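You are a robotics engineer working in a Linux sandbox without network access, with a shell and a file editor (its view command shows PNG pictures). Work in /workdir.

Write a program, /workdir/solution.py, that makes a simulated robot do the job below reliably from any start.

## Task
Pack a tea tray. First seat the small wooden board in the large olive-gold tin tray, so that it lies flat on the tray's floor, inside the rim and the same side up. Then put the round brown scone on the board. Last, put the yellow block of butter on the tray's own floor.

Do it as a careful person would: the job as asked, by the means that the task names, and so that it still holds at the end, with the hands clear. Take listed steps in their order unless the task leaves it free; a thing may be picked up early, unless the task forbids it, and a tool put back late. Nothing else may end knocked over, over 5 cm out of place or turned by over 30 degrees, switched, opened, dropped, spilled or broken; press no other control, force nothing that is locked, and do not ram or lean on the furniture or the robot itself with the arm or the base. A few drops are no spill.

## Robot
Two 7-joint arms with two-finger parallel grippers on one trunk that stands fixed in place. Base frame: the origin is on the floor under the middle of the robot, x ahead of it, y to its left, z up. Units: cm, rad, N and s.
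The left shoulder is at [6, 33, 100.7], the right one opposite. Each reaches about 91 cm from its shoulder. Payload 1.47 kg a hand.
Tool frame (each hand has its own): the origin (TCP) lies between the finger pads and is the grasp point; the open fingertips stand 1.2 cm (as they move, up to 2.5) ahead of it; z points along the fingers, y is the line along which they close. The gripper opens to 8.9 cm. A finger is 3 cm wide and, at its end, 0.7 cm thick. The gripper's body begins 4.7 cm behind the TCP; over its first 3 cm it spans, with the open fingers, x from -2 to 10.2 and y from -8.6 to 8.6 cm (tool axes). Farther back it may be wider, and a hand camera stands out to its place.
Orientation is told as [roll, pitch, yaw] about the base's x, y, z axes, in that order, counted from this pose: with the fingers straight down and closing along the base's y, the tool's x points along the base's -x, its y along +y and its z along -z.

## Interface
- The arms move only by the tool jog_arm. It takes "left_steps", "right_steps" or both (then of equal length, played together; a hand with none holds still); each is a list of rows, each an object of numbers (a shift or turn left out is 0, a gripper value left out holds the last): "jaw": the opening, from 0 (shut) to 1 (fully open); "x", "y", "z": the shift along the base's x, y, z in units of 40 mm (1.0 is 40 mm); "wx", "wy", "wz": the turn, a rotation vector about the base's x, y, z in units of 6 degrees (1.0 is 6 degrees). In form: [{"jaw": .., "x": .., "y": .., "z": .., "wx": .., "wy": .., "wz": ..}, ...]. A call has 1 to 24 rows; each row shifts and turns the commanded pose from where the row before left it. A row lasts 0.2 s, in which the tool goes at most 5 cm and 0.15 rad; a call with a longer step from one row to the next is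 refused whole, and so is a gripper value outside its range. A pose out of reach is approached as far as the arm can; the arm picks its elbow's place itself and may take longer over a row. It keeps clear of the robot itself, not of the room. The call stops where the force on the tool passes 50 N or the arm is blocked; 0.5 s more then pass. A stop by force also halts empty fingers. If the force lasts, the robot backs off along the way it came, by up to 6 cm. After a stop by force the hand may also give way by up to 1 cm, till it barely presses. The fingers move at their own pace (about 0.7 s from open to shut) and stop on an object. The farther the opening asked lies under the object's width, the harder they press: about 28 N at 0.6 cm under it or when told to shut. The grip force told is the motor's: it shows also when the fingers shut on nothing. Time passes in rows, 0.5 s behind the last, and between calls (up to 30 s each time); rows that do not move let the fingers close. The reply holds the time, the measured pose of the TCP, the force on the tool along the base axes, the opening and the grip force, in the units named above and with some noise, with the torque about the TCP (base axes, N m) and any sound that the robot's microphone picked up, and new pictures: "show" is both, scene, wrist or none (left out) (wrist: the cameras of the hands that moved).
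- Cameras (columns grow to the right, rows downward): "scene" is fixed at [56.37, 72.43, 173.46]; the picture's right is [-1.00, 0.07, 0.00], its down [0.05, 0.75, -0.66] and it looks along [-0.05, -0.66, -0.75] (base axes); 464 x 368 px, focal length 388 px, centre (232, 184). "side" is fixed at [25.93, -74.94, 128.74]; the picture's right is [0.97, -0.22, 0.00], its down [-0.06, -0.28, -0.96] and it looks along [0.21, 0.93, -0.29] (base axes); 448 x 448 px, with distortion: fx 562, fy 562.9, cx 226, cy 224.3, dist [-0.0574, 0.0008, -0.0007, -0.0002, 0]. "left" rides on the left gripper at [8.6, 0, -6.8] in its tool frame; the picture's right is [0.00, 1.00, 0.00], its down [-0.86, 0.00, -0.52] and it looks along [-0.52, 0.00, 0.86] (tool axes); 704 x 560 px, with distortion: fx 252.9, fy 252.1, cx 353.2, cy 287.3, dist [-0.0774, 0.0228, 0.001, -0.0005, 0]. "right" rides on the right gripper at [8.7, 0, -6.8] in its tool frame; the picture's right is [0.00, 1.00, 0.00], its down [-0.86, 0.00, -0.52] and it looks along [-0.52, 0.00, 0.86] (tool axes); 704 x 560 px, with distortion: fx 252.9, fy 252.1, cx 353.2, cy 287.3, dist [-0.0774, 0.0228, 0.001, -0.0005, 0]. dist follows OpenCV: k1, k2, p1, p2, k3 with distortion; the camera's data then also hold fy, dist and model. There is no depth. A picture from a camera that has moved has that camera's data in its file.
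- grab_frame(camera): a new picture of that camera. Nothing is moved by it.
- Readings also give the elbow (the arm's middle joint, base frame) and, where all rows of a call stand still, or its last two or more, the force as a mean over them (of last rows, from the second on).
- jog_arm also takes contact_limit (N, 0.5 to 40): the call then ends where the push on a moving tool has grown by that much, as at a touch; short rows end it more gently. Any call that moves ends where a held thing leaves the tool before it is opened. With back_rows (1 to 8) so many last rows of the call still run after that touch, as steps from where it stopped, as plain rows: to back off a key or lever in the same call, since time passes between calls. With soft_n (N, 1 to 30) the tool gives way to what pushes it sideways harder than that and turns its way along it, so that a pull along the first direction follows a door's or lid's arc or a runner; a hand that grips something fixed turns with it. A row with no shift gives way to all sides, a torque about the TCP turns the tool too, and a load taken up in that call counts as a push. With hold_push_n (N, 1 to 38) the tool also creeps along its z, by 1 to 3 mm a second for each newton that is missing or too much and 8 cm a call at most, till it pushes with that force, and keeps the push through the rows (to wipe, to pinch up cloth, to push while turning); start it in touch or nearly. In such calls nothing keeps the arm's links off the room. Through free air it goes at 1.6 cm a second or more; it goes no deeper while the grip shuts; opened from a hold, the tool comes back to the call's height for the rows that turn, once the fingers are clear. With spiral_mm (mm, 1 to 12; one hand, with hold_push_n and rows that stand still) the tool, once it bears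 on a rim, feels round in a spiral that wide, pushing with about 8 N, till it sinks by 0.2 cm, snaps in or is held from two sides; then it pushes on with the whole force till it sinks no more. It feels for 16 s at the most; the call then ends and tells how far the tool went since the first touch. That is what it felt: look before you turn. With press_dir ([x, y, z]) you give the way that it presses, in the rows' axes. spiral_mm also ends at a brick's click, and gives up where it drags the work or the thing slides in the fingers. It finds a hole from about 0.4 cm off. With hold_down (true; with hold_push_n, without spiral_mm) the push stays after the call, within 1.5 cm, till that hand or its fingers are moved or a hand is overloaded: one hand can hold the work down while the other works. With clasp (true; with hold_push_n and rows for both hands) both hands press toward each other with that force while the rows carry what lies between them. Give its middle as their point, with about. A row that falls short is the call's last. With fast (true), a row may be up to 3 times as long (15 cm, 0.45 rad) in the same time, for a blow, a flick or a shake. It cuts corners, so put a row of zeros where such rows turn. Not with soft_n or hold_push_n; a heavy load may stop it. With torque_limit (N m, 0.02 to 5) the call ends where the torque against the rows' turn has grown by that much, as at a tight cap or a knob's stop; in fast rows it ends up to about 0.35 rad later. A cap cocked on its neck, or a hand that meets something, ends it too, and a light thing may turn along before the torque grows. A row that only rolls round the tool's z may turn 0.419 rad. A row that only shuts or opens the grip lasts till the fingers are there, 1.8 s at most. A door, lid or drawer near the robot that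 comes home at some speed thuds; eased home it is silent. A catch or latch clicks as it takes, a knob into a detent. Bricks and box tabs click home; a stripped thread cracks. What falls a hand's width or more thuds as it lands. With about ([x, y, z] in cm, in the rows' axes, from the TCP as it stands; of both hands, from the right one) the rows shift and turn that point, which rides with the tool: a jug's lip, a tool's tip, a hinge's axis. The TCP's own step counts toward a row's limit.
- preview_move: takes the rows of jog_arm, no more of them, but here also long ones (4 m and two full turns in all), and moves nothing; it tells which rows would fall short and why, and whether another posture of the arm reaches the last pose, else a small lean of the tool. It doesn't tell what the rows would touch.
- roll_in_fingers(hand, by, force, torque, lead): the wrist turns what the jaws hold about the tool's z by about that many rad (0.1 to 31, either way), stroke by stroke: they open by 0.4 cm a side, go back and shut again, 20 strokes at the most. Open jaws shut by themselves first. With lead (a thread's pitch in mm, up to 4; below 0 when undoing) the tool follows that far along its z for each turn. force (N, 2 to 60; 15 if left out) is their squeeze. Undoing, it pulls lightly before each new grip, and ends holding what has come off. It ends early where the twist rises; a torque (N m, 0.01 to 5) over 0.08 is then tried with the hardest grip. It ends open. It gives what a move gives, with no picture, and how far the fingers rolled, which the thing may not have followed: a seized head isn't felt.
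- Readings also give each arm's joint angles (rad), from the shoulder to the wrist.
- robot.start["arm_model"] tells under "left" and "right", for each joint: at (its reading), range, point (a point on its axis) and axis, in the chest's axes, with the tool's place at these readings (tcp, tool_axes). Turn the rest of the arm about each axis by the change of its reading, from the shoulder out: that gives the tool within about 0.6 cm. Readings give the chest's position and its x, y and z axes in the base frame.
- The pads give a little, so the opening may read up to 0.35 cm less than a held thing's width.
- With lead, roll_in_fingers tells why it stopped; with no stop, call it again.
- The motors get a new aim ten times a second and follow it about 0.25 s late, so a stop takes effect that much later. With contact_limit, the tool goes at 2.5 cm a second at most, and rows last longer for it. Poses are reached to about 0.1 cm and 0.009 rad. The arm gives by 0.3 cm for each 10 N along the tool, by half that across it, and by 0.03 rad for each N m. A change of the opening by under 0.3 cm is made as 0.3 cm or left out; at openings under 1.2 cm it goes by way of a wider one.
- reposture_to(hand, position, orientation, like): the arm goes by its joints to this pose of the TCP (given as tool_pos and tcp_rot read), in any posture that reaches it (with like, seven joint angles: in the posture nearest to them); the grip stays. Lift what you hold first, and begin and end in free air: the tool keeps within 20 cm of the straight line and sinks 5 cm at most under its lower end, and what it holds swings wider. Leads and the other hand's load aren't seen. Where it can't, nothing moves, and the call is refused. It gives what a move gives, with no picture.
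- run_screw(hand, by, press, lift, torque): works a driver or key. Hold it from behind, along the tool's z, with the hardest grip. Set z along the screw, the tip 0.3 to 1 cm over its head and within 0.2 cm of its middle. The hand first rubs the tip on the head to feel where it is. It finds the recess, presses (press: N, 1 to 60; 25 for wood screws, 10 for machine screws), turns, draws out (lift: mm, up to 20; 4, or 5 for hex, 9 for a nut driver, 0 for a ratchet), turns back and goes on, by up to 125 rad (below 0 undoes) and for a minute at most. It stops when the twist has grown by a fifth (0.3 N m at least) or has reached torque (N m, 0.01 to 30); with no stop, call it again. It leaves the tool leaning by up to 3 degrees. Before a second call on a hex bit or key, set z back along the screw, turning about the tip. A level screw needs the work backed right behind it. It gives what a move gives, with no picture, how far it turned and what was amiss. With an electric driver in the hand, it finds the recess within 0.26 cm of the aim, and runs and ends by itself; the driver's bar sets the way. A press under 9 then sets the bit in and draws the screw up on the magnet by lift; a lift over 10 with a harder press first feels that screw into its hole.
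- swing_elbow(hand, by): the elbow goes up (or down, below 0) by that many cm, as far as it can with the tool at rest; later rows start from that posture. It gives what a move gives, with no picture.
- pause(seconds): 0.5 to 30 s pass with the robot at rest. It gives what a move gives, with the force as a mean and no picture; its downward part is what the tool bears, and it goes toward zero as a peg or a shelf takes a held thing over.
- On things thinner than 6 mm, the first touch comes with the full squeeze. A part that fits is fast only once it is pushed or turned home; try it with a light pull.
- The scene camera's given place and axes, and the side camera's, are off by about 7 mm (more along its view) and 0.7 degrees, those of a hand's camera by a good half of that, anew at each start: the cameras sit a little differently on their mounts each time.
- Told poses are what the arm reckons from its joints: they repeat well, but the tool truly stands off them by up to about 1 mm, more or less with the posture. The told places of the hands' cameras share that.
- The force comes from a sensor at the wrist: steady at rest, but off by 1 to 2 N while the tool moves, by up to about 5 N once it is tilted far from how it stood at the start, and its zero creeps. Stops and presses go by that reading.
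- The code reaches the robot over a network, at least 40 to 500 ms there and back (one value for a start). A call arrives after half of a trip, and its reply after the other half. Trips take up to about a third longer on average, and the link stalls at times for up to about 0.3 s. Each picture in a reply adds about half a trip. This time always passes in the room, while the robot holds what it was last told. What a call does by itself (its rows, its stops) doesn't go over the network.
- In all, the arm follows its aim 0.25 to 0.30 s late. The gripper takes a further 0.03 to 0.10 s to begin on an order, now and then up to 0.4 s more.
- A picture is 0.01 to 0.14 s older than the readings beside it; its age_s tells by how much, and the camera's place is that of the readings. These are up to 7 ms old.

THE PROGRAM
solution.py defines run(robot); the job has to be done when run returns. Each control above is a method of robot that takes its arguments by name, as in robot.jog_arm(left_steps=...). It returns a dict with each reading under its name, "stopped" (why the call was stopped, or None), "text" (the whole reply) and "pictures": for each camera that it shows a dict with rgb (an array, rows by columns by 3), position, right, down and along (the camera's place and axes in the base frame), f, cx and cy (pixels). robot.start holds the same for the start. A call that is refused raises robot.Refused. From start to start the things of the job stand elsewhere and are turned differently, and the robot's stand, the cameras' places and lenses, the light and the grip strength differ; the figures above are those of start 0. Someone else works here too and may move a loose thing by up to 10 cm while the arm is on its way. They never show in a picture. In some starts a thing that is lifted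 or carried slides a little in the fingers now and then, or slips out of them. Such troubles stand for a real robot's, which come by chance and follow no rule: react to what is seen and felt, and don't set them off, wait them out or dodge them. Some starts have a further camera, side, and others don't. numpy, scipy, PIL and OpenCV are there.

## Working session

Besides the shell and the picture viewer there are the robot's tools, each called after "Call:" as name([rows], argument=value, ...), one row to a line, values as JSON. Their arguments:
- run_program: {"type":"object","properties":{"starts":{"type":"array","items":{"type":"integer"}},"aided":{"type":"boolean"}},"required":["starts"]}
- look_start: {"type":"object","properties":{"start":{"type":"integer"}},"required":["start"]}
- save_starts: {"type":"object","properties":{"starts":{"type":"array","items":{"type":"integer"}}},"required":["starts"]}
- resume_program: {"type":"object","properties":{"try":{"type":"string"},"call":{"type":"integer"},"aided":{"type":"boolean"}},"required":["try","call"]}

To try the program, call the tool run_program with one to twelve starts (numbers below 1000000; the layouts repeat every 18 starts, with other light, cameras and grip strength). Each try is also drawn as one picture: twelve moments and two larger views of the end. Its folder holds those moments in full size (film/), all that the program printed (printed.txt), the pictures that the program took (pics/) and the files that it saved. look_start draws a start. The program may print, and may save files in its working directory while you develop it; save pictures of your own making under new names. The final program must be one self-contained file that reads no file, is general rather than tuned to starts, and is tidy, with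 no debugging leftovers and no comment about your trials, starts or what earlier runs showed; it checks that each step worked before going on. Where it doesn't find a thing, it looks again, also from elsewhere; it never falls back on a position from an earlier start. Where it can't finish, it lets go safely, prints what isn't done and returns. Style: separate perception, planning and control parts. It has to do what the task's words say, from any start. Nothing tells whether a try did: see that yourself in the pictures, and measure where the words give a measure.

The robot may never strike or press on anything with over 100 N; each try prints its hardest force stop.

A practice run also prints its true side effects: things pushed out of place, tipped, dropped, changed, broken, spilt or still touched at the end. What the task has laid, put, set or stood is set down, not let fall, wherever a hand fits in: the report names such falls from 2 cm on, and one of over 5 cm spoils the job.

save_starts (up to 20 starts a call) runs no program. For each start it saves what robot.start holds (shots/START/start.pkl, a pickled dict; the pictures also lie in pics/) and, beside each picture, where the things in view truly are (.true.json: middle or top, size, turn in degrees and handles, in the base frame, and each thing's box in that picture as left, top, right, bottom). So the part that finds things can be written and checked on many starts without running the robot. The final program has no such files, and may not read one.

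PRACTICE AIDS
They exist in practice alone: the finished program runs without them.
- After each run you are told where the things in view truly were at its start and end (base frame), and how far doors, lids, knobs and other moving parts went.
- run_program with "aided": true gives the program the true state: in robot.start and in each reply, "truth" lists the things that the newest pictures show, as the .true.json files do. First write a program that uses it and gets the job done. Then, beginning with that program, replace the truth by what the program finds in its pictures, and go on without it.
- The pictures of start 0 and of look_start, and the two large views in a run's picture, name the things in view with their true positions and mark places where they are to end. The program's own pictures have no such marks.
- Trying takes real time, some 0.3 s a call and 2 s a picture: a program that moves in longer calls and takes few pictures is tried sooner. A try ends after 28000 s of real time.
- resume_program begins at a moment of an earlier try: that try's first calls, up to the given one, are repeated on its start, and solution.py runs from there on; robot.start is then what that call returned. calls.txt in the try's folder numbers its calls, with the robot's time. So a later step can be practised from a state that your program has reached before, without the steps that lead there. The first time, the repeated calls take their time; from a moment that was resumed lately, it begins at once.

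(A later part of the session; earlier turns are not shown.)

```bash
cd /workdir && cat parts/40_control.py parts/50_job.py; cat dev/build.sh
```

```text
# ======================================================================================
# Control
# ======================================================================================

class Link:
    """The robot, with its newest readings."""

    def __init__(self, robot):
        self.robot, self.readings = robot, dict(robot.start)

    def call(self, control, **arguments):
        try:
            reply = getattr(self.robot, control)(**arguments)
        except self.robot.Refused as refusal:
            raise Trouble(f"{control} was refused: {refusal}") from refusal
        self.readings.update(reply)
        return reply


class Hand:
    """The moves of one arm and its gripper."""
    MAX_ROWS, SHIFT_UNIT, TURN_UNIT, LEAST_CHANGE = 24, 4.0, np.radians(6), 0.33
    SLID = "left the tool"

    def __init__(self, link, side):
        self.link, self.side = link, side
        self.arm = Arm(link.robot.start, side)
        camera = link.robot.start["pictures"][side]["position"]
        self.camera_mount = (np.linalg.inv(self.pose) @ [*camera, 1.0])[:3]

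    def _reading(self, name):
        return self.link.readings[f"{self.side}_{name}"]

    @property
    def pose(self):
        rotation = Rotation.from_euler("xyz", self._reading("tcp_rot")).as_matrix() @ FINGERS_DOWN
        return make_pose(self._reading("tool_pos"), rotation)

    @property
    def joints(self):
        return np.array(self._reading("joint angles"))

    @property
    def opening(self):
        return self._reading("width")

    @property
    def grip_force(self):
        return self._reading("finger_force")

    def spheres(self):
        _, centres, radii = self.arm.spheres(self.joints[None], self.opening)
        return centres[0], radii

    def _jog(self, rows, **options):
        for first in range(0, len(rows), self.MAX_ROWS):
            steps = {f"{self.side}_steps": rows[first:first + self.MAX_ROWS]}
            stopped = self.link.call("jog_arm", **steps, **options)["stopped"]
            if stopped:
                return stopped
        return None

    def move(self, goals, step=3.0, openings=None, touch=None):
        """Go straight from pose to pose, step cm to a row; return why the arm stopped short, if it did."""
        rows, start, opening = [], self.pose, self.opening
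        for index, goal in enumerate(goals):
            shift, spin = difference(start, goal)
            count = 1 + int(max(np.linalg.norm(shift) / step, np.linalg.norm(spin) / min(0.14, 0.07 * step)))
            values = [*(shift / count / self.SHIFT_UNIT), *(spin / count / self.TURN_UNIT)]
            for part in np.arange(1, count + 1) / count:
                rows.append(dict(zip(("x", "y", "z", "wx", "wy", "wz"), map(float, values))))
                if openings:
                    rows[-1]["jaw"] = self._jaw(opening + part * (openings[index] - opening))
            start, opening = goal, openings[index] if openings else opening
        return self._jog(rows, **({"contact_limit": touch} if touch else {}))

    def change_posture(self, postures):
        """Go by the joints from posture to posture, in stretches short enough to stay on that path."""
        start = self.joints
        for goal in postures:
            count = 1 + int(np.abs((goal - start) * [1, 1, 1, 1, 0.8, 0.8, 0.4]).max() / 0.8)
            for part in np.arange(1, count + 1) / count:
                joints = start + part * (goal - start)
                tool = self.arm.forward(joints[None])[0][0]
                orientation = Rotation.from_matrix(tool[:3, :3] @ FINGERS_DOWN).as_euler("xyz")
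                reply = self.link.call("reposture_to", hand=self.side, position=tool[:3, 3].tolist(),
                                       orientation=orientation.tolist(), like=joints.tolist())
                if reply["stopped"]:
                    raise Trouble(f"the {self.side} arm was stopped on its way: {reply['stopped']}")
            start = goal

    @staticmethod
    def _jaw(opening):
        return float(np.clip(opening / FULL_OPENING, 0, 1))

    def set_opening(self, opening):
        """Drive the fingers to an opening; soft food that quivers in them ends the call early, so go on then."""
        for _ in range(3):
            if not self._jog([{"jaw": self._jaw(opening)}] * 2):
                return

    def settled_grip_force(self):
        self.link.call("pause", seconds=0.5)
        return self.grip_force

    def squeeze(self, width, force, modulus):
        """Close on something soft in the gripper's least steps, for about that force."""
        stiffness = modulus / width
        aim = width - force / stiffness
        for asked in np.arange(aim, min(width + 1.1, self.opening - self.LEAST_CHANGE), self.LEAST_CHANGE)[::-1]:
            self.set_opening(asked)
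            if self.grip_force > force and self.settled_grip_force() > force:
                return
        closer = min(self.LEAST_CHANGE, 0.5 * force / stiffness)
        for asked in aim - closer * np.arange(1, 4):
            if self.settled_grip_force() > 0.5 * force:
                return
            if closer < self.LEAST_CHANGE:
                self.set_opening(asked + self.LEAST_CHANGE)
            self.set_opening(asked)


# ======================================================================================
# The job
# ======================================================================================

STEPS = {"board": "seating the board in the tray", "scone": "putting the scone on the board",
         "butter": "putting the butter on the tray's floor"}
ATTEMPTS = 6

# For each food: the grip force that holds it without a dent, and the force per share of its width that it gives.
FOOD_GRIPS = {"scone": (3.7, 24.0), "butter": (4.9, 90.0)}


class Scout:
    """Takes the empty hands through free air, and keeps the scene up to date with what the cameras show."""
    AHEAD = np.array([55.0, 0.0, WORKTOP])
    CLOSE, WHOLE_TRAY, WIDE = 27.0, 36.0, 42.0

    def __init__(self, link):
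        self.link, self.eyes, self.random = link, Eyes(), np.random.default_rng(0)
        self.hands, self.parked = [Hand(link, side) for side in ("left", "right")], set()
        views = [self.eyes.view(camera, picture, self.AHEAD) for camera, picture in link.robot.start["pictures"].items()]
        tray = locate("tray", views, {}, self.AHEAD, 55)
        centre = tray.centre if tray else self.AHEAD
        inward = unit(centre * [1, 1, 0])
        self.scene = Scene(centre, [Edge(inward, centre @ inward - 20)], Clutter(centre))
        self.scene.clutter.update(self.scene.edge_distance)

    def other(self, hand):
        return self.hands[hand is self.hands[0]]

    def planner(self, hand, ignore=(), alone=False):
        centres, radii = self.other(hand).spheres()
        bulky = (radii > 2.8) & (not alone)
        return Planner(hand.arm, hand.joints, Room(self.scene, (centres[bulky], radii[bulky]), ignore), self.random)

    def travel(self, hand, options):
        """Take the arm to the first posture of the best option that it can get to; return that option's row."""
        planner = self.planner(hand)
        ways = [planner.transit(joints, hand.opening) for joints in options.first]
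        costs = options.cost + [cost for _, cost in ways]
        best = np.argmin(costs)
        if not costs[best] < Planner.TOO_COSTLY:
            raise Trouble(f"the {hand.side} arm finds no free way")
        self.parked.discard(hand)
        hand.change_posture(ways[best][0])
        return options.row[best]

    def go_to_any(self, hand, poses, costs):
        for tries_left in (2, 1, 0):
            try:
                return self.travel(hand, self.planner(hand).postures(poses, costs, hand.opening, 4))
            except Trouble:
                if not tries_left:
                    raise

    def park(self, hand):
        if hand not in self.parked:
            self.go_to_any(hand, *parking_poses(hand.camera_mount, hand.arm.shoulder, self.scene.centre))
            self.parked.add(hand)

    def look(self, camera):
        picture = self.link.call("grab_frame", camera=camera)["pictures"][camera]
        return self.eyes.view(camera, picture, self.scene.centre)

    def view(self, target, distance, side=None, hand=None):
        """Bring a hand's camera, the nearest if none is given, over the target and look."""
        if not hand:
            hand = min(self.hands, key=lambda one: np.linalg.norm(target - one.arm.shoulder))
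            self.park(self.other(hand))
        self.go_to_any(hand, *viewing_poses(hand.camera_mount, target, distance, side))
        return self.look(hand.side)

    def wide_view(self, leftward, hand=None):
        """A view from the front of the worktop, so many cm left of the scene's centre."""
        inward = self.scene.edges[0].inward
        return self.view(self.scene.centre + leftward * np.cross(UP, inward) - 3 * inward, self.WIDE, -inward, hand)

    def look_round(self):
        """One view after another, from more and more places."""
        for camera in self.link.robot.start["pictures"]:
            yield self.look(camera)
        for leftward in (0, 25, -25, 45, -45):
            try:
                yield self.wide_view(leftward)
            except Trouble:
                continue

    def take_in(self, views, names, centre, reach):
        """Enter into the scene those of the named things that the views show, and return their names."""
        found = []
        for name in names:
            thing = locate(name, views, self.scene.things, centre, reach)
            if thing:
                self.scene.things[name] = thing
                found.append(name)
        return found

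    def carve(self, views):
        for view in views:
            self.scene.clutter.carve(view, self.scene.things)
        self.scene.clutter.update(self.scene.edge_distance)

    def survey(self):
        """Look over the worktop with both hands, for its things, its edges and its clutter."""
        left, right = self.hands
        views = [self.wide_view(-18, right)]
        self.park(right)
        views.append(self.wide_view(18, left))
        found = self.take_in(views, ["tray", *STEPS], self.scene.centre, 60)
        for name in ("tray", "board"):
            if name not in found:
                self.inspect(name)
        self.scene.centre = self.scene.things["tray"].centre
        self.scene.edges = find_edges(views, self.scene.things) or self.scene.edges
        self.note_ramekin()
        self.carve(views)

    def note_ramekin(self):
        board = self.scene.things["board"]
        if board.foot > WORKTOP + 2 and "ramekin" not in self.scene.things:
            self.scene.things["ramekin"] = Thing.resting("ramekin", board.centre, 0.0, WORKTOP)

    def inspect(self, name):
        """Find a thing from close by: where it was last seen, or else wherever a look round shows it."""
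        things = self.scene.things
        elsewhere = (locate(name, [view], things, self.scene.centre, 60) for view in self.look_round())
        for guess in filter(None, chain([things.get(name)], elsewhere)):
            view = self.view(guess.centre, self.WHOLE_TRAY if name == "tray" else self.CLOSE)
            if self.take_in([view], [name], guess.centre, 16):
                self.carve([view])
                return things[name]
        raise Trouble(f"the {name} is nowhere to be seen")

    def review(self, hand, names):
        """Look down on the tray and on those of the named things that are in it or near it."""
        centre = self.scene.things["tray"].centre
        self.take_in([self.view(centre, self.WHOLE_TRAY, hand=hand)], ["tray", *names], centre, 22)

    def has_shifted(self, hand, names):
        """Whether the parked fellow of a hand sees any of these things elsewhere than the scene has them."""
        view, shifted_any = self.look(self.other(hand).side), False
        for name in names:
            known = self.scene.things[name]
            seen = locate(name, [view], self.scene.things, known.centre, 14)
            if seen and seen.score > 0.6 and abs(seen.foot - known.foot) < 2 and np.linalg.norm(seen.centre - known.centre) > 3:
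                self.scene.things[name], shifted_any = seen, True
        return shifted_any


class Transfer:
    """One hand taking one thing to its goal."""
    ENTRY_TOUCH, LANDING_TOUCH = 5.0, 2.0

    def __init__(self, scout, name):
        self.scout, self.scene, self.name = scout, scout.scene, name
        self.hand = self.grasp = None
        self.trail = []

    def run(self):
        self.reach()
        try:
            self.enter()
            self.close()
            self.carry()
        except Trouble:
            self.withdraw()
            raise
        self.release()

    def reach(self):
        """Choose the hand and its grasp, and go to where the way in begins."""
        centre = self.scene.things[self.name].centre
        plans = [(hand, *plan_grasps(self.scout.planner(hand, [self.name], alone=True), self.scene, self.name))
                 for hand in self.scout.hands if np.linalg.norm(centre - hand.arm.shoulder) < 88]
        plans = [plan for plan in plans if plan[2].cost[0] < Planner.TOO_COSTLY]
        if not plans:
            raise Trouble(f"neither hand has a safe way to move the {self.name}")
        self.hand, grasps, options = min(plans, key=lambda plan: plan[2].cost[0])
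        self.scout.park(self.scout.other(self.hand))
        self.hand.set_opening(grasps[options.row[0]].opening)
        self.grasp = grasps[self.scout.travel(self.hand, options)]
        self.hand.set_opening(self.grasp.opening)

    def enter(self):
        """Bring the open fingers round the thing, making sure on the way that it is still there."""
        if self.name == "board":
            if self.scout.has_shifted(self.hand, ["board"]):
                raise Trouble("the board has been moved")
            return self.feel_to([self.grasp.entered])
        self.centre_on_food()
        level = self.scene.things[self.name].top + 0.8
        self.feel_to([self.grasp.ready, self.grasp.hovering(level)])
        self.centre_on_food()
        self.feel_to([self.grasp.hovering(level), self.grasp.entered])
        self.check_food()

    def feel_to(self, poses):
        stopped = self.hand.move(poses, touch=self.ENTRY_TOUCH)
        if stopped:
            raise Trouble(f"the hand met something on its way to the {self.name}")

    def check_food(self):
        seen = recheck(self.scout.look(self.hand.side), self.scene.things[self.name])
        if not seen:
            raise Trouble(f"the {self.name} has been moved")
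        return seen

    def centre_on_food(self):
        """Shift the grasp along the line on which the fingers close, as the hand's own camera tells."""
        thing, across = self.scene.things[self.name], unit(self.grasp.entered[:3, 1] * [1, 1, 0])
        shift = across * ((self.check_food().centre - thing.centre) @ across)
        self.scene.things[self.name] = replace(thing, pose=shifted(thing.pose, shift))
        self.grasp = self.grasp.shifted(shift)

    def close(self):
        if self.name == "board":
            self.hand.move([self.grasp.closed], step=0.4, openings=[2 * self.grasp.width])
            self.hand.set_opening(0.0)
        else:
            self.hand.squeeze(self.grasp.width, *FOOD_GRIPS[self.name])
        if not self.holds():
            raise Trouble(f"the fingers closed beside the {self.name}")

    def holds(self):
        if self.name == "board":
            return 0.4 < self.hand.opening < 1.5
        return self.hand.grip_force > 0.7 or self.hand.settled_grip_force() > 0.7

    def bear(self, goal, **options):
        """Move the held thing and return why the arm stopped, if it did; a slide in the fingers is no reason to."""
        for _ in range(6):
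            stopped = self.hand.move([goal], **options)
            if not self.holds():
                self.expect_under_hand()
                raise Trouble(f"the {self.name} has slipped out of the fingers")
            if not stopped or Hand.SLID not in stopped:
                break
            if self.name == "scone" and self.hand.grip_force < 2:
                self.hand.set_opening(self.hand.opening - Hand.LEAST_CHANGE)
        return stopped

    def expect_under_hand(self):
        """Enter the thing into the scene as lying under the hand, though not yet seen there."""
        held = Thing(self.name, self.hand.pose @ self.grasp.held)
        self.scene.things[self.name] = replace(Thing.resting(self.name, held.centre, held.yaw, WORKTOP + 1), score=0.0)

    def carry(self):
        """Take the thing over its goal, anew if that has shifted meanwhile, and down till it touches."""
        for _ in range(3):
            planner = self.scout.planner(self.hand, ignore=[self.name])
            *way, goal = plan_carry(planner, self.scene, self.name, replace(self.grasp, closed=self.hand.pose))
            for pose, step in zip(way, (1.0, 2.0, 2.0)):
                self.trail.append(self.hand.pose)
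                if self.bear(pose, step=step):
                    raise Trouble(f"the arm was stopped while it carried the {self.name}")
            if not self.scout.has_shifted(self.hand, ["tray"] + ["board"] * (self.name != "board")):
                break
        self.trail.append(self.hand.pose)
        if self.bear(shifted(goal, 1.4 * UP), step=1.0):
            raise Trouble(f"the {self.name} met something over its place")
        self.bear(shifted(goal, -0.4 * UP), step=0.15, touch=self.LANDING_TOUCH)

    def release(self):
        self.expect_under_hand()
        if self.name == "board":
            poses, openings = board_release(self.hand.pose, self.scene.tray_floor)
            self.hand.move(poses[:-1], step=0.6, openings=openings[:-1])
            self.hand.move(poses[-1:])
        else:
            self.hand.set_opening(min(FULL_OPENING, self.grasp.width + 1.4))
            self.hand.move([backed(shifted(self.hand.pose, 4 * UP), 4)], step=1.5)

    def withdraw(self):
        """Set back what is still held where it was taken, let go, and leave by the way that the hand came."""
        if self.trail and not self.holds():
            self.hand.move([shifted(self.hand.pose, 6 * UP)])
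            return self.hand.set_opening(self.grasp.opening)
        for pose in self.trail[:0:-1]:
            self.hand.move([pose], step=2.0)
        if self.trail:
            self.hand.move([self.grasp.closed], step=0.3, touch=self.ENTRY_TOUCH)
        if self.name == "board" and self.hand.opening < 2:
            self.hand.move([self.grasp.entered], step=0.4, openings=[self.grasp.opening])
        self.hand.set_opening(self.grasp.opening)
        self.hand.move([self.grasp.ready], step=1.5)


def is_done(scene, name):
    thing = scene.things.get(name)
    return bool(thing) and thing.score > 0 and thing.foot < WORKTOP + 2 and goal_margin(scene, thing) > -0.2


def steps_left(scene):
    """The first step that isn't seen to be done, and all after it."""
    names = list(STEPS)
    while names and "tray" in scene.things and is_done(scene, names[0]):
        names.pop(0)
    return names


def pack(scout):
    """Do the steps in their order, each again and again till it is seen to be done."""
    attempts = dict.fromkeys(STEPS, 0)
    while steps_left(scout.scene):
        name = steps_left(scout.scene)[0]
        attempts[name] += 1
        if attempts[name] > ATTEMPTS:
            return
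        try:
            scout.inspect(name)
            if not is_done(scout.scene, name):
                transfer = Transfer(scout, name)
                transfer.run()
                scout.review(transfer.hand, [one for one in STEPS if attempts[one]])
        except Trouble as trouble:
            print(f"Trouble with {STEPS[name]}: {trouble}.")


def run(robot):
    scout = Scout(Link(robot))
    try:
        scout.survey()
        pack(scout)
    except Trouble as trouble:
        print(f"The worktop could not be made out: {trouble}.")
    for hand in scout.hands:
        try:
            scout.park(hand)
        except Trouble as trouble:
            print(f"The {hand.side} hand stays where it is: {trouble}.")
    left = steps_left(scout.scene)
    print("Not done: " + "; ".join(STEPS[name] for name in left) + "." if left else "The tray is packed.")
cd /workdir
cat parts/[0-9]* > dev/sol.py
cat dev/sol.py dev/trace.py $1 dev/logger.py > dev/logged.py
```

```bash
cd /workdir && sh dev/build.sh; cp dev/logged.py solution.py; python3 -c "import ast;ast.parse(open('solution.py').read())"; cat dev/trace.py dev/logger.py dev/events.py dev/grips.py
```

```text
def _wrap(obj, name, show):
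    f = obj[name] if isinstance(obj, dict) else getattr(obj, name)
    def g(*a, **k):
        try: r = f(*a, **k)
        except Trouble as t:
            print('RAISE', name, t); raise
        m = show(r, *a, **k)
        if m: print(name, *m)
        return r
    if isinstance(obj, dict): obj[name] = g
    else: setattr(obj, name, g)
def _t(t): return t and f"{t.name} {t.centre.round(1)} yaw {np.degrees(t.yaw):.0f} score {t.score:.2f}"
_wrap(globals(), 'locate', lambda r, name, *a: (name, _t(r)))
_wrap(globals(), 'recheck', lambda r, v, t: (_t(r), 'same' if r is t else r and (r.centre - t.centre).round(2)))
_wrap(globals(), 'find_edges', lambda r, *a: [(round(float(np.degrees(np.arctan2(e.inward[1], e.inward[0])))), round(float(e.offset), 1)) for e in r])
_wrap(globals(), 'plan_grasps', lambda r, p, s, n: (n, 'left' if p.arm.shoulder[1] > 0 else 'right', r[1].cost.round(1)))
_wrap(globals(), 'plan_carry', lambda r, *a: [p[:3, 3].round(1) for p in r])
_wrap(Scout, 'travel', lambda r, s, h, o: (h.side, o.cost.round(1), list(o.row).index(r)))
_wrap(Transfer, 'reach', lambda r, s: (s.name, s.hand.side, round(s.grasp.cost, 1), s.grasp.width, s.grasp.closed[:3, 2].round(2), s.grasp.closed[:3, 0].round(2)))
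_wrap(Transfer, 'run', lambda r, s: (s.name, 'ok'))
_wrap(Scout, 'review', lambda r, s, h, names: [(n, round(float(goal_margin(s.scene, s.scene.things[n])), 1), round(float(s.scene.things[n].score), 2)) for n in names])

import json as _json, time as _time
class _Logged:
    def __init__(s, robot):
        s._r = robot; s.start = robot.start; s.Refused = robot.Refused; s.n = 0; s.f = open('calls.jsonl', 'w'); s.last = {}; s.k = 'left'
        s._save('start', {}, robot.start)
    def _save(s, name, kw, r):
        d = {k: v for k, v in r.items() if k not in ('pictures', 'text', 'arm_model')}
        d.update(n=s.n, call=name, pics=list(r.get('pictures', {})), kw={k: v for k, v in kw.items() if 'steps' not in k})
        if name == 'start': d['arm_model'] = r.get('arm_model')
        s.f.write(_json.dumps(d, default=lambda o: np.asarray(o).tolist()) + '\n'); s.f.flush()
        for t in r.get('truth', []):
            if 'centre' in t and t['centre'][2] < 125 and t['name'] in ('narrow pine board', 'tin tray', 'scone', 'block of butter', 'ramekin'):
                v = (*t['centre'], t['yaw'], t['tilt']); o = s.last.get(t['name'])
                if o and (np.abs(np.subtract(v, o)) > [.25, .25, .25, 2, 2]).any(): print('      TRUE', t['name'], v)
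                if not o or (np.abs(np.subtract(v, o)) > [.25, .25, .25, 2, 2]).any(): s.last[t['name']] = v
    def __getattr__(s, name):
        def f(**kw):
            s.n += 1
            try: r = getattr(s._r, name)(**kw)
            except s.Refused as e:
                print('  ', s.n, name, 'REFUSED', e); s.n -= 1; raise
            k = s.k = kw.get('hand') or ('left' if 'left_steps' in kw else 'right' if 'right_steps' in kw else s.k)
            if k + '_tool_pos' in r:
                extra = [l for l in r['text'].split('\n') if not l.startswith(('left', 'right', 'time', 'chest', 'stopped'))]
                print('  ', s.n, name[:3], k[0], 't', r['time'], r[k + '_tool_pos'], 'F', r[k + '_wrist_force'], 'w', r[k + '_width'], 'g', r[k + '_finger_force'], (r['stopped'] or '').replace('; the commanded pose now lies on the row\'s line, as far along as the tool got','').replace('the force on the tool changed by as much as was asked','touch'), *extra)
            else: print('  ', s.n, name, kw.get('camera', ''))
            s._save(name, kw, r)
            return r
        return f
_run = run
def run(robot):
    import sys, traceback
    np.set_printoptions(precision=2, suppress=True, linewidth=200)
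    out = sys.stdout; sys.stdout = open('log.txt', 'w', buffering=1)
    try: _run(_Logged(robot))
    except Exception:
        traceback.print_exc(file=sys.stdout); raise
    finally:
        print('cpu', _time.process_time()); sys.stdout = out
import sys,re
for d in sys.argv[1:]:
    L=open(d+'/log.txt').read().split('\n'); out=[]
    for i,l in enumerate(L):
        if re.search('RAISE|Traceback|Error|left the tool|Not done|stays where|made out',l):
            l=re.sub(r'stopped in row \d+ \(\w+ hand\): ','',l.strip())
            out.append('   '+l[:130])
    rv=[l for l in L if l.startswith('review')]
    worst=max([float(re.findall(r'\[ *([\d.]+|inf)',l)[0]) for l in L if l.startswith('travel')] or [0])
    print(d[5:], rv[-1][7:].replace("'",'') if rv else '-', 'worst plan',worst, ''.join(l.split()[2][0] for l in L if l.startswith('reach')))
    for o in out: print(o)
import sys,re
for d in sys.argv[1:]:
    L=open(d+'/log.txt').read().split('\n'); cur=None; seq=[]
    for l in L:
        if l.startswith('reach'): cur=l.split(); seq=[]
        m=re.search(r'(jog|pau) .* w ([\d.]+) g ([\d.]+)',l)
        if m: seq.append((m[1][0],float(m[2]),float(m[3])))
        if l.startswith('plan_carry') and cur:
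            if cur[1]!='board': print(d[-3:],cur[1][:3],cur[4],' '.join(f"{'' if k=='j' else 'p'}{w}:{g}" for k,w,g in seq if w<float(cur[4])+(0.2 if cur[1]=='butter' else -0.5)))
            cur=None
```

Call:
run_program(starts=[115,116,117,118,119,120,121,122,123,124,125,126])

```text
start 115: the program ran to its end; ended at 206 s after 99 calls; force stops 0; side effects: none; picture: runs/015_start115/film.png
truly, at the start (base frame, cm): narrow pine board middle [58.0, 29.0, 95.9], turned -90.0 degrees; tin tray top [54.4, 2.9, 91.4], turned -96.0 degrees; scone middle [48.0, -42.0, 94.0], turned -3.0 degrees; block of butter middle [65.4, 41.3, 92.3], turned 178.0 degrees; tin tray middle [54.4, 2.9, 91.9], turned -96.0 degrees; bag of wraps middle [61.2, -32.9, 101.1]; ramekin middle [58.0, 29.0, 93.3], turned -90.0 degrees; red egg box middle [61.5, -37.0, 95.4], turned -86.0 degrees
truly, at the end (base frame, cm): narrow pine board middle [52.3, -0.7, 91.8], turned -91.0 degrees; tin tray top [54.4, 2.9, 91.4], turned -96.0 degrees; scone middle [52.9, -0.6, 94.6], turned 26.0 degrees; block of butter middle [61.5, 10.1, 92.7], turned 174.0 degrees; bag of herbs middle [62.0, -45.6, 100.6]; bag of wraps middle [61.2, -32.9, 101.1]; red egg box middle [61.5, -37.0, 95.4], turned -86.0 degrees; green glass board middle [59.0, -46.5, 91.3], turned -90.0 degrees; ramekin middle [58.0, 29.0, 93.3], turned -90.0 degrees; bunch of bananas middle [64.7, -66.0, 102.6], turned -74.0 degrees; red apple middle [59.4, -65.6, 95.7], turned 125.0 degrees; clear fruit bowl middle [64.0, -63.5, 97.9], turned -90.0 degrees; orange middle [68.3, -61.2, 95.9]; dinner plate middle [64.0, -63.5, 92.8], turned -90.0 degrees; red apple middle [65.9, -68.1, 95.7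], turned -88.0 degrees
truly, parts that move: corner unit drawer slides from 0 (shut) to 370 (open) mm: 0 at the start, 0 to 0 on the way, 0 at the end; pan unit drawer slides from 0 (shut) to 370 (open) mm: 0 at the start, 0 to 0 on the way, 0 at the end

start 116: the program ran to its end; ended at 215 s after 100 calls; force stops 0; side effects: none; picture: runs/015_start116/film.png
truly, at the start (base frame, cm): narrow pine board middle [63.0, 39.0, 95.9], turned -90.0 degrees; tin tray top [61.0, 8.0, 91.4], turned 0.0 degrees; scone middle [53.1, -19.3, 94.0], turned -81.0 degrees; block of butter middle [72.4, 32.3, 92.3], turned 66.0 degrees; tin tray middle [61.0, 8.0, 91.9], turned 0.0 degrees; bag of wraps middle [66.2, -22.9, 101.1]; red egg box middle [66.5, -27.0, 95.4], turned -86.0 degrees
truly, at the end (base frame, cm): narrow pine board middle [60.8, 0.8, 91.8], turned -82.0 degrees; tin tray top [61.0, 8.0, 91.4], turned 0.0 degrees; scone middle [60.9, 1.2, 94.6], turned -49.0 degrees; block of butter middle [61.3, 15.9, 92.7], turned 60.0 degrees; bag of wraps middle [66.2, -22.9, 101.1]; bag of herbs middle [67.0, -35.6, 100.6]; red egg box middle [66.5, -27.0, 95.4], turned -86.0 degrees; ramekin middle [63.0, 39.0, 93.3], turned -90.0 degrees; green glass board middle [64.0, -36.5, 91.3], turned -90.0 degrees; red apple middle [66.9, -49.1, 95.8], turned 55.0 degrees; red apple middle [64.4, -55.6, 95.7], turned 125.0 degrees; bunch of bananas middle [69.7, -56.0, 102.6], turned -74.0 degrees; clear fruit bowl middle [69.0, -53.5, 97.9], turned -90.0 degrees; orange middle [73.3, -51.2, 95.9]; dinner plate middle [69.0, -53.5, 92.8], turned -90.0 degrees; red apple middle [70.9, -58.1, 95.7], turned -88.0 degrees
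truly, parts that move: pan unit drawer slides from 0 (shut) to 370 (open) mm: 0 at the start, 0 to 0 on the way, 0 at the end; corner unit drawer slides from 0 (shut) to 370 (open) mm: 0 at the start, 0 to 0 on the way, 0 at the end

start 117: the program ran to its end; ended at 218 s after 100 calls; force stops 0; side effects: none; picture: runs/015_start117/film.png
truly, at the start (base frame, cm): narrow pine board middle [68.0, 29.0, 95.9], turned -90.0 degrees; tin tray top [66.0, -2.0, 91.4], turned 0.0 degrees; scone middle [58.6, -40.4, 94.0], turned -22.0 degrees; block of butter middle [79.5, 28.0, 92.3], turned 129.0 degrees; tin tray middle [66.0, -2.0, 91.9], turned 0.0 degrees; ramekin middle [68.0, 29.0, 93.3], turned -90.0 degrees; bag of wraps middle [71.3, -32.9, 101.1]
truly, at the end (base frame, cm): narrow pine board middle [65.4, -10.3, 91.8], turned -88.0 degrees; tin tray top [66.0, -2.0, 91.4], turned 0.0 degrees; scone middle [65.5, -10.0, 94.6], turned 9.0 degrees; block of butter middle [66.3, 3.5, 92.7], turned 89.0 degrees; ramekin middle [68.0, 29.0, 93.3], turned -90.0 degrees; bag of herbs middle [72.0, -45.6, 100.6]; bag of wraps middle [71.3, -32.9, 101.1]; red egg box middle [71.5, -37.0, 95.4], turned -86.0 degrees; green glass board middle [69.0, -46.5, 91.3], turned -90.0 degrees; red apple middle [71.9, -59.0, 95.8], turned 54.0 degrees; red apple middle [69.4, -65.6, 95.7], turned 125.0 degrees; bunch of bananas middle [74.7, -66.0, 102.6], turned -74.0 degrees; clear fruit bowl middle [74.0, -63.5, 97.9], turned -90.0 degrees; dinner plate middle [74.0, -63.5, 92.8], turned -90.0 degrees; orange middle [78.3, -61.2, 95.9]
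truly, parts that move: pan unit drawer slides from 0 (shut) to 370 (open) mm: 0 at the start, 0 to 0 on the way, 0 at the end; corner unit drawer slides from 0 (shut) to 370 (open) mm: 0 at the start, 0 to 0 on the way, 0 at the end

start 118: the program ran to its end; ended at 217 s after 103 calls; force stops 0; side effects: none; picture: runs/015_start118/film.png
truly, at the start (base frame, cm): narrow pine board middle [58.0, 29.0, 95.9], turned -90.0 degrees; tin tray top [56.0, -2.0, 91.4], turned 0.0 degrees; scone middle [48.5, -34.4, 94.0], turned 64.0 degrees; block of butter middle [81.6, 18.6, 92.3], turned 138.0 degrees; tin tray middle [56.0, -2.0, 91.9], turned 0.0 degrees; bag of wraps middle [61.2, -32.9, 101.1]; ramekin middle [58.0, 29.0, 93.3], turned -90.0 degrees; red egg box middle [61.5, -37.0, 95.4], turned -86.0 degrees
truly, at the end (base frame, cm): narrow pine board middle [60.4, -1.9, 91.8], turned -174.0 degrees; tin tray top [56.0, -2.0, 91.4], turned 0.0 degrees; scone middle [60.9, -1.9, 94.6], turned 93.0 degrees; block of butter middle [48.7, 3.8, 92.7], turned -92.0 degrees; bag of herbs middle [62.0, -45.6, 100.6]; bag of wraps middle [61.2, -32.9, 101.1]; red egg box middle [61.5, -37.0, 95.4], turned -86.0 degrees; green glass board middle [59.0, -46.5, 91.3], turned -90.0 degrees; red apple middle [61.9, -59.1, 95.8], turned 54.0 degrees; ramekin middle [58.0, 29.0, 93.3], turned -90.0 degrees; bunch of bananas middle [64.7, -66.1, 102.6], turned -74.0 degrees; red apple middle [59.4, -65.6, 95.8], turned 125.0 degrees; clear fruit bowl middle [64.0, -63.5, 97.9], turned -90.0 degrees; orange middle [68.2, -61.3, 95.9]; dinner plate middle [64.0, -63.5, 92.8], turned -90.0 degrees
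truly, parts that move: pan unit drawer slides from 0 (shut) to 370 (open) mm: 0 at the start, 0 to 0 on the way, 0 at the end; corner unit drawer slides from 0 (shut) to 370 (open) mm: 0 at the start, 0 to 0 on the way, 0 at the end

start 119: the program ran to its end; ended at 216 s after 100 calls; force stops 0; side effects: none; picture: runs/015_start119/film.png
truly, at the start (base frame, cm): narrow pine board middle [63.0, 29.0, 95.9], turned -90.0 degrees; tin tray top [59.8, 3.5, 91.4], turned -4.0 degrees; scone middle [52.9, -37.2, 94.0], turned -6.0 degrees; block of butter middle [72.8, 29.3, 92.3], turned -95.0 degrees; tin tray middle [59.8, 3.5, 91.9], turned -4.0 degrees; bag of wraps middle [66.2, -32.9, 101.1]
truly, at the end (base frame, cm): narrow pine board middle [57.5, -3.9, 91.8], turned -85.0 degrees; tin tray top [59.8, 3.5, 91.4], turned -4.0 degrees; scone middle [57.9, -3.9, 94.6], turned 21.0 degrees; block of butter middle [62.4, 9.6, 92.7], turned -154.0 degrees; bag of herbs middle [67.0, -45.6, 100.6]; bag of wraps middle [66.2, -32.9, 101.1]; red egg box middle [66.5, -37.0, 95.4], turned -86.0 degrees; green glass board middle [64.0, -46.5, 91.3], turned -90.0 degrees; ramekin middle [63.0, 29.0, 93.3], turned -90.0 degrees; red apple middle [66.9, -59.1, 95.8], turned 54.0 degrees; red apple middle [64.4, -65.6, 95.7], turned 125.0 degrees; bunch of bananas middle [69.7, -66.0, 102.6], turned -74.0 degrees; clear fruit bowl middle [69.0, -63.5, 97.9], turned -90.0 degrees; dinner plate middle [69.0, -63.5, 92.8], turned -90.0 degrees; orange middle [73.3, -61.3, 95.9]
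truly, parts that move: pan unit drawer slides from 0 (shut) to 370 (open) mm: 0 at the start, 0 to 0 on the way, 0 at the end; corner unit drawer slides from 0 (shut) to 370 (open) mm: 0 at the start, 0 to 0 on the way, 0 at the end

start 120: the program ran to its end; ended at 171 s after 98 calls; force stops 0; side effects: none; picture: runs/015_start120/film.png
truly, at the start (base frame, cm): narrow pine board middle [16.9, 65.1, 95.9], turned -45.0 degrees; tin tray top [37.5, 41.7, 91.4], turned 45.0 degrees; scone middle [55.1, 12.9, 94.0], turned 37.0 degrees; block of butter middle [20.7, 79.7, 92.3], turned 25.0 degrees; ramekin middle [16.9, 65.1, 93.3], turned -45.0 degrees; biscuit tub lid middle [34.6, 89.8, 99.9], turned -45.0 degrees; shortcake biscuit middle [32.5, 91.9, 94.4], turned -47.0 degrees; biscuit tub middle [34.6, 89.8, 95.2], turned -45.0 degrees; shortcake biscuit middle [32.5, 91.9, 93.2], turned -46.0 degrees; shortcake biscuit middle [36.7, 87.7, 94.4], turned -43.0 degrees; shortcake biscuit middle [32.5, 91.9, 92.0], turned -45.0 degrees; shortcake biscuit middle [36.7, 87.7, 93.2], turned -44.0 degrees; shortcake biscuit middle [36.7, 87.7, 92.0], turned -45.0 degrees; bag of wraps middle [63.0, 23.6, 101.1]
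truly, at the end (base frame, cm): narrow pine board middle [42.0, 38.4, 91.8], turned -37.0 degrees; tin tray top [37.5, 41.7, 91.4], turned 45.0 degrees; scone middle [41.9, 38.7, 94.6], turned 79.0 degrees; block of butter middle [27.4, 43.9, 92.7], turned 45.0 degrees; bag of wraps middle [63.0, 23.6, 101.1]; red egg box middle [66.1, 20.9, 95.4], turned -41.0 degrees; bag of herbs middle [72.6, 15.1, 100.6]; tin tray middle [37.5, 41.7, 91.9], turned 45.0 degrees; green glass board middle [71.1, 12.4, 91.3], turned -45.0 degrees; soya carton middle [61.9, 51.3, 101.4], turned -40.0 degrees; soya carton middle [55.5, 56.2, 101.4], turned -37.0 degrees; pan unit drawer middle [46.5, 37.7, 77.2], slid to 0.0 (shut 0.0, open 37.0)
truly, parts that move: pan unit drawer slides from 0 (shut) to 370 (open) mm: 0 at the start, 0 to 0 on the way, 0 at the end; corner unit drawer slides from 0 (shut) to 370 (open) mm: 0 at the start, 0 to 0 on the way, 0 at the end

start 121: the program ran to its end; ended at 267 s after 141 calls; force stops 0; side effects: butter block broken; picture: runs/015_start121/film.png
truly, at the start (base frame, cm): narrow pine board middle [58.0, 29.0, 95.9], turned -90.0 degrees; tin tray top [56.0, -2.0, 91.4], turned 0.0 degrees; scone middle [48.3, -33.2, 94.0], turned -104.0 degrees; block of butter middle [69.8, 34.8, 92.3], turned -124.0 degrees; ramekin middle [58.0, 29.0, 93.3], turned -90.0 degrees; tin tray middle [56.0, -2.0, 91.9], turned 0.0 degrees; bag of wraps middle [61.2, -32.9, 101.1]; soya carton middle [79.0, -4.5, 101.4], turned -82.0 degrees
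truly, at the end (base frame, cm): narrow pine board middle [55.5, -7.9, 91.8], turned -87.0 degrees; tin tray top [56.0, -2.0, 91.4], turned 0.0 degrees; scone middle [55.7, -7.5, 94.6], turned -73.0 degrees; block of butter middle [60.2, 6.3, 92.7], turned -150.0 degrees; bag of wraps middle [61.2, -32.9, 101.1]; bag of herbs middle [62.0, -45.6, 100.6]; ramekin middle [58.0, 29.0, 93.3], turned -90.0 degrees; red egg box middle [61.5, -37.0, 95.4], turned -86.0 degrees; green glass board middle [59.0, -46.5, 91.3], turned -90.0 degrees; red apple middle [61.8, -59.0, 95.8], turned 55.0 degrees; red apple middle [59.4, -65.6, 95.7], turned 125.0 degrees; bunch of bananas middle [64.7, -66.0, 102.6], turned -74.0 degrees; clear fruit bowl middle [64.0, -63.5, 97.9], turned -90.0 degrees; dinner plate middle [64.0, -63.5, 92.8], turned -90.0 degrees; orange middle [68.3, -61.2, 95.9]
truly, parts that move: pan unit drawer slides from 0 (shut) to 370 (open) mm: 0 at the start, 0 to 0 on the way, 0 at the end; corner unit drawer slides from 0 (shut) to 370 (open) mm: 0 at the start, 0 to 0 on the way, 0 at the end

start 122: the program ran to its end; ended at 193 s after 102 calls; force stops 0; side effects: none; picture: runs/015_start122/film.png
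truly, at the start (base frame, cm): narrow pine board middle [63.0, 34.0, 95.9], turned -90.0 degrees; tin tray top [61.0, 3.0, 91.4], turned 0.0 degrees; scone middle [53.4, -29.4, 94.0], turned 55.0 degrees; block of butter middle [87.7, 27.9, 92.3], turned -175.0 degrees; tin tray middle [61.0, 3.0, 91.9], turned 0.0 degrees
truly, at the end (base frame, cm): narrow pine board middle [60.9, -3.6, 91.8], turned -85.0 degrees; tin tray top [61.0, 3.0, 91.4], turned 0.0 degrees; scone middle [61.6, -4.0, 94.6], turned 68.0 degrees; block of butter middle [65.1, 9.1, 92.7], turned -180.0 degrees; bag of wraps middle [66.2, -27.9, 101.1]; bag of herbs middle [67.0, -40.6, 100.6]; red egg box middle [66.5, -32.0, 95.4], turned -86.0 degrees; ramekin middle [63.0, 34.0, 93.3], turned -90.0 degrees; green glass board middle [64.0, -41.5, 91.3], turned -90.0 degrees; red apple middle [66.9, -54.1, 95.8], turned 55.0 degrees; red apple middle [64.4, -60.6, 95.8], turned 125.0 degrees; bunch of bananas middle [69.7, -61.0, 102.6], turned -74.0 degrees; clear fruit bowl middle [69.0, -58.5, 97.9], turned -90.0 degrees; orange middle [73.3, -56.2, 95.9]; dinner plate middle [69.0, -58.5, 92.8], turned -90.0 degrees; tin tray middle [61.0, 3.0, 91.9], turned 0.0 degrees
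truly, parts that move: pan unit drawer slides from 0 (shut) to 370 (open) mm: 0 at the start, 0 to 0 on the way, 0 at the end; corner unit drawer slides from 0 (shut) to 370 (open) mm: 0 at the start, 0 to 0 on the way, 0 at the end

start 123: the program ran to its end; ended at 211 s after 116 calls; force stops 0; side effects: none; picture: runs/015_start123/film.png
truly, at the start (base frame, cm): narrow pine board middle [68.0, 34.0, 95.9], turned -90.0 degrees; tin tray top [66.0, 3.0, 91.4], turned 0.0 degrees; scone middle [57.7, -37.6, 94.0], turned 92.0 degrees; block of butter middle [81.6, 46.1, 92.3], turned -50.0 degrees
truly, at the end (base frame, cm): narrow pine board middle [65.9, -4.0, 91.8], turned -83.0 degrees; tin tray top [66.0, 3.0, 91.4], turned 0.0 degrees; scone middle [66.0, -3.7, 94.6], turned 108.0 degrees; block of butter middle [71.2, 11.3, 92.7], turned -90.0 degrees; bag of wraps middle [71.3, -27.9, 101.1]; bag of herbs middle [72.0, -40.6, 100.6]; red egg box middle [71.5, -32.0, 95.4], turned -86.0 degrees; ramekin middle [68.0, 34.0, 93.3], turned -90.0 degrees; green glass board middle [69.0, -41.5, 91.3], turned -90.0 degrees; red apple middle [69.4, -60.6, 95.7], turned 125.0 degrees; clear fruit bowl middle [74.0, -58.5, 97.9], turned -90.0 degrees; bunch of bananas middle [74.7, -61.0, 102.6], turned -74.0 degrees
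truly, parts that move: pan unit drawer slides from 0 (shut) to 370 (open) mm: 0 at the start, 0 to 0 on the way, 0 at the end; corner unit drawer slides from 0 (shut) to 370 (open) mm: 0 at the start, 0 to 0 on the way, 0 at the end

start 124: the program ran to its end; ended at 200 s after 100 calls; force stops 0; side effects: none; picture: runs/015_start124/film.png
truly, at the start (base frame, cm): narrow pine board middle [58.0, 19.0, 95.9], turned -90.0 degrees; tin tray top [56.0, -12.0, 91.4], turned 0.0 degrees; scone middle [48.0, -38.7, 94.0], turned -175.0 degrees; block of butter middle [74.2, 23.3, 92.3], turned -75.0 degrees; tin tray middle [56.0, -12.0, 91.9], turned 0.0 degrees; bag of wraps middle [61.2, -42.9, 101.1]
truly, at the end (base frame, cm): narrow pine board middle [55.2, -20.3, 91.8], turned -87.0 degrees; tin tray top [56.0, -12.0, 91.4], turned 0.0 degrees; scone middle [55.6, -20.2, 94.6], turned -143.0 degrees; block of butter middle [54.4, -6.1, 92.7], turned -120.0 degrees; ramekin middle [58.0, 19.0, 93.3], turned -90.0 degrees; bag of herbs middle [62.0, -55.6, 100.6]; bag of wraps middle [61.2, -42.9, 101.1]; red egg box middle [61.5, -47.0, 95.4], turned -86.0 degrees; green glass board middle [59.0, -56.5, 91.3], turned -90.0 degrees; red apple middle [61.9, -69.1, 95.8], turned 54.0 degrees; red apple middle [59.4, -75.6, 95.7], turned 125.0 degrees; bunch of bananas middle [64.7, -76.0, 102.6], turned -74.0 degrees; clear fruit bowl middle [64.0, -73.5, 97.9], turned -90.0 degrees; dinner plate middle [64.0, -73.5, 92.8], turned -90.0 degrees; orange middle [68.3, -71.2, 95.9]; ramekin middle [85.0, 21.0, 134.1], turned -90.0 degrees
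truly, parts that move: pan unit drawer slides from 0 (shut) to 370 (open) mm: 0 at the start, 0 to 0 on the way, 0 at the end

start 125: the program ran to its end; ended at 176 s after 98 calls; force stops 0; side effects: none; picture: runs/015_start125/film.png
truly, at the start (base frame, cm): narrow pine board middle [58.0, 39.0, 95.9], turned -90.0 degrees; tin tray top [52.4, 13.3, 91.4], turned -3.0 degrees; scone middle [47.9, -31.0, 94.0], turned 8.0 degrees; block of butter middle [68.8, 46.4, 92.3], turned 133.0 degrees; tin tray middle [52.4, 13.3, 91.9], turned -3.0 degrees; bag of wraps middle [61.2, -22.9, 101.1]
truly, at the end (base frame, cm): narrow pine board middle [52.0, 6.7, 91.8], turned -89.0 degrees; tin tray top [52.4, 13.3, 91.4], turned -3.0 degrees; scone middle [52.3, 6.3, 94.6], turned 36.0 degrees; block of butter middle [58.9, 21.3, 92.7], turned 86.0 degrees; bag of wraps middle [61.2, -22.9, 101.1]; bag of herbs middle [62.0, -35.6, 100.6]; red egg box middle [61.5, -27.0, 95.4], turned -86.0 degrees; green glass board middle [59.0, -36.5, 91.3], turned -90.0 degrees; red apple middle [61.9, -49.1, 95.8], turned 54.0 degrees; bunch of bananas middle [64.7, -56.0, 102.6], turned -74.0 degrees; red apple middle [59.4, -55.6, 95.7], turned 125.0 degrees; clear fruit bowl middle [64.0, -53.5, 97.9], turned -90.0 degrees; ramekin middle [58.0, 39.0, 93.3], turned -90.0 degrees; orange middle [68.3, -51.3, 95.9]; dinner plate middle [64.0, -53.5, 92.8], turned -90.0 degrees
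truly, parts that move: pan unit drawer slides from 0 (shut) to 370 (open) mm: 0 at the start, 0 to 0 on the way, 0 at the end; corner unit drawer slides from 0 (shut) to 370 (open) mm: 0 at the start, 0 to 0 on the way, 0 at the end

start 126: the program ran to its end; ended at 180 s after 95 calls; force stops 0; side effects: none; picture: runs/015_start126/film.png
truly, at the start (base frame, cm): narrow pine board middle [58.0, 39.0, 95.9], turned -90.0 degrees; tin tray top [53.4, 12.3, 91.4], turned -177.0 degrees; scone middle [47.8, -17.9, 94.0], turned 96.0 degrees; block of butter middle [76.9, 28.6, 92.3], turned 103.0 degrees; tin tray middle [53.4, 12.3, 91.9], turned -177.0 degrees; bag of wraps middle [61.2, -22.9, 101.1]
truly, at the end (base frame, cm): narrow pine board middle [53.8, 5.7, 91.8], turned -82.0 degrees; tin tray top [53.4, 12.3, 91.4], turned -177.0 degrees; scone middle [54.1, 5.6, 94.6], turned 126.0 degrees; block of butter middle [58.8, 21.3, 92.7], turned 93.0 degrees; bag of wraps middle [61.2, -22.9, 101.1]; bag of herbs middle [62.0, -35.6, 100.6]; red egg box middle [61.5, -27.0, 95.4], turned -86.0 degrees; green glass board middle [59.0, -36.5, 91.3], turned -90.0 degrees; red apple middle [61.9, -49.1, 95.8], turned 54.0 degrees; bunch of bananas middle [64.7, -56.0, 102.6], turned -74.0 degrees; red apple middle [59.4, -55.6, 95.7], turned 125.0 degrees; clear fruit bowl middle [64.0, -53.5, 97.9], turned -90.0 degrees; ramekin middle [58.0, 39.0, 93.3], turned -90.0 degrees; orange middle [68.3, -51.2, 95.9]; dinner plate middle [64.0, -53.5, 92.8], turned -90.0 degrees
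truly, parts that move: pan unit drawer slides from 0 (shut) to 370 (open) mm: 0 at the start, 0 to 0 on the way, 0 at the end; corner unit drawer slides from 0 (shut) to 370 (open) mm: 0 at the start, 0 to 0 on the way, 0 at the end
```

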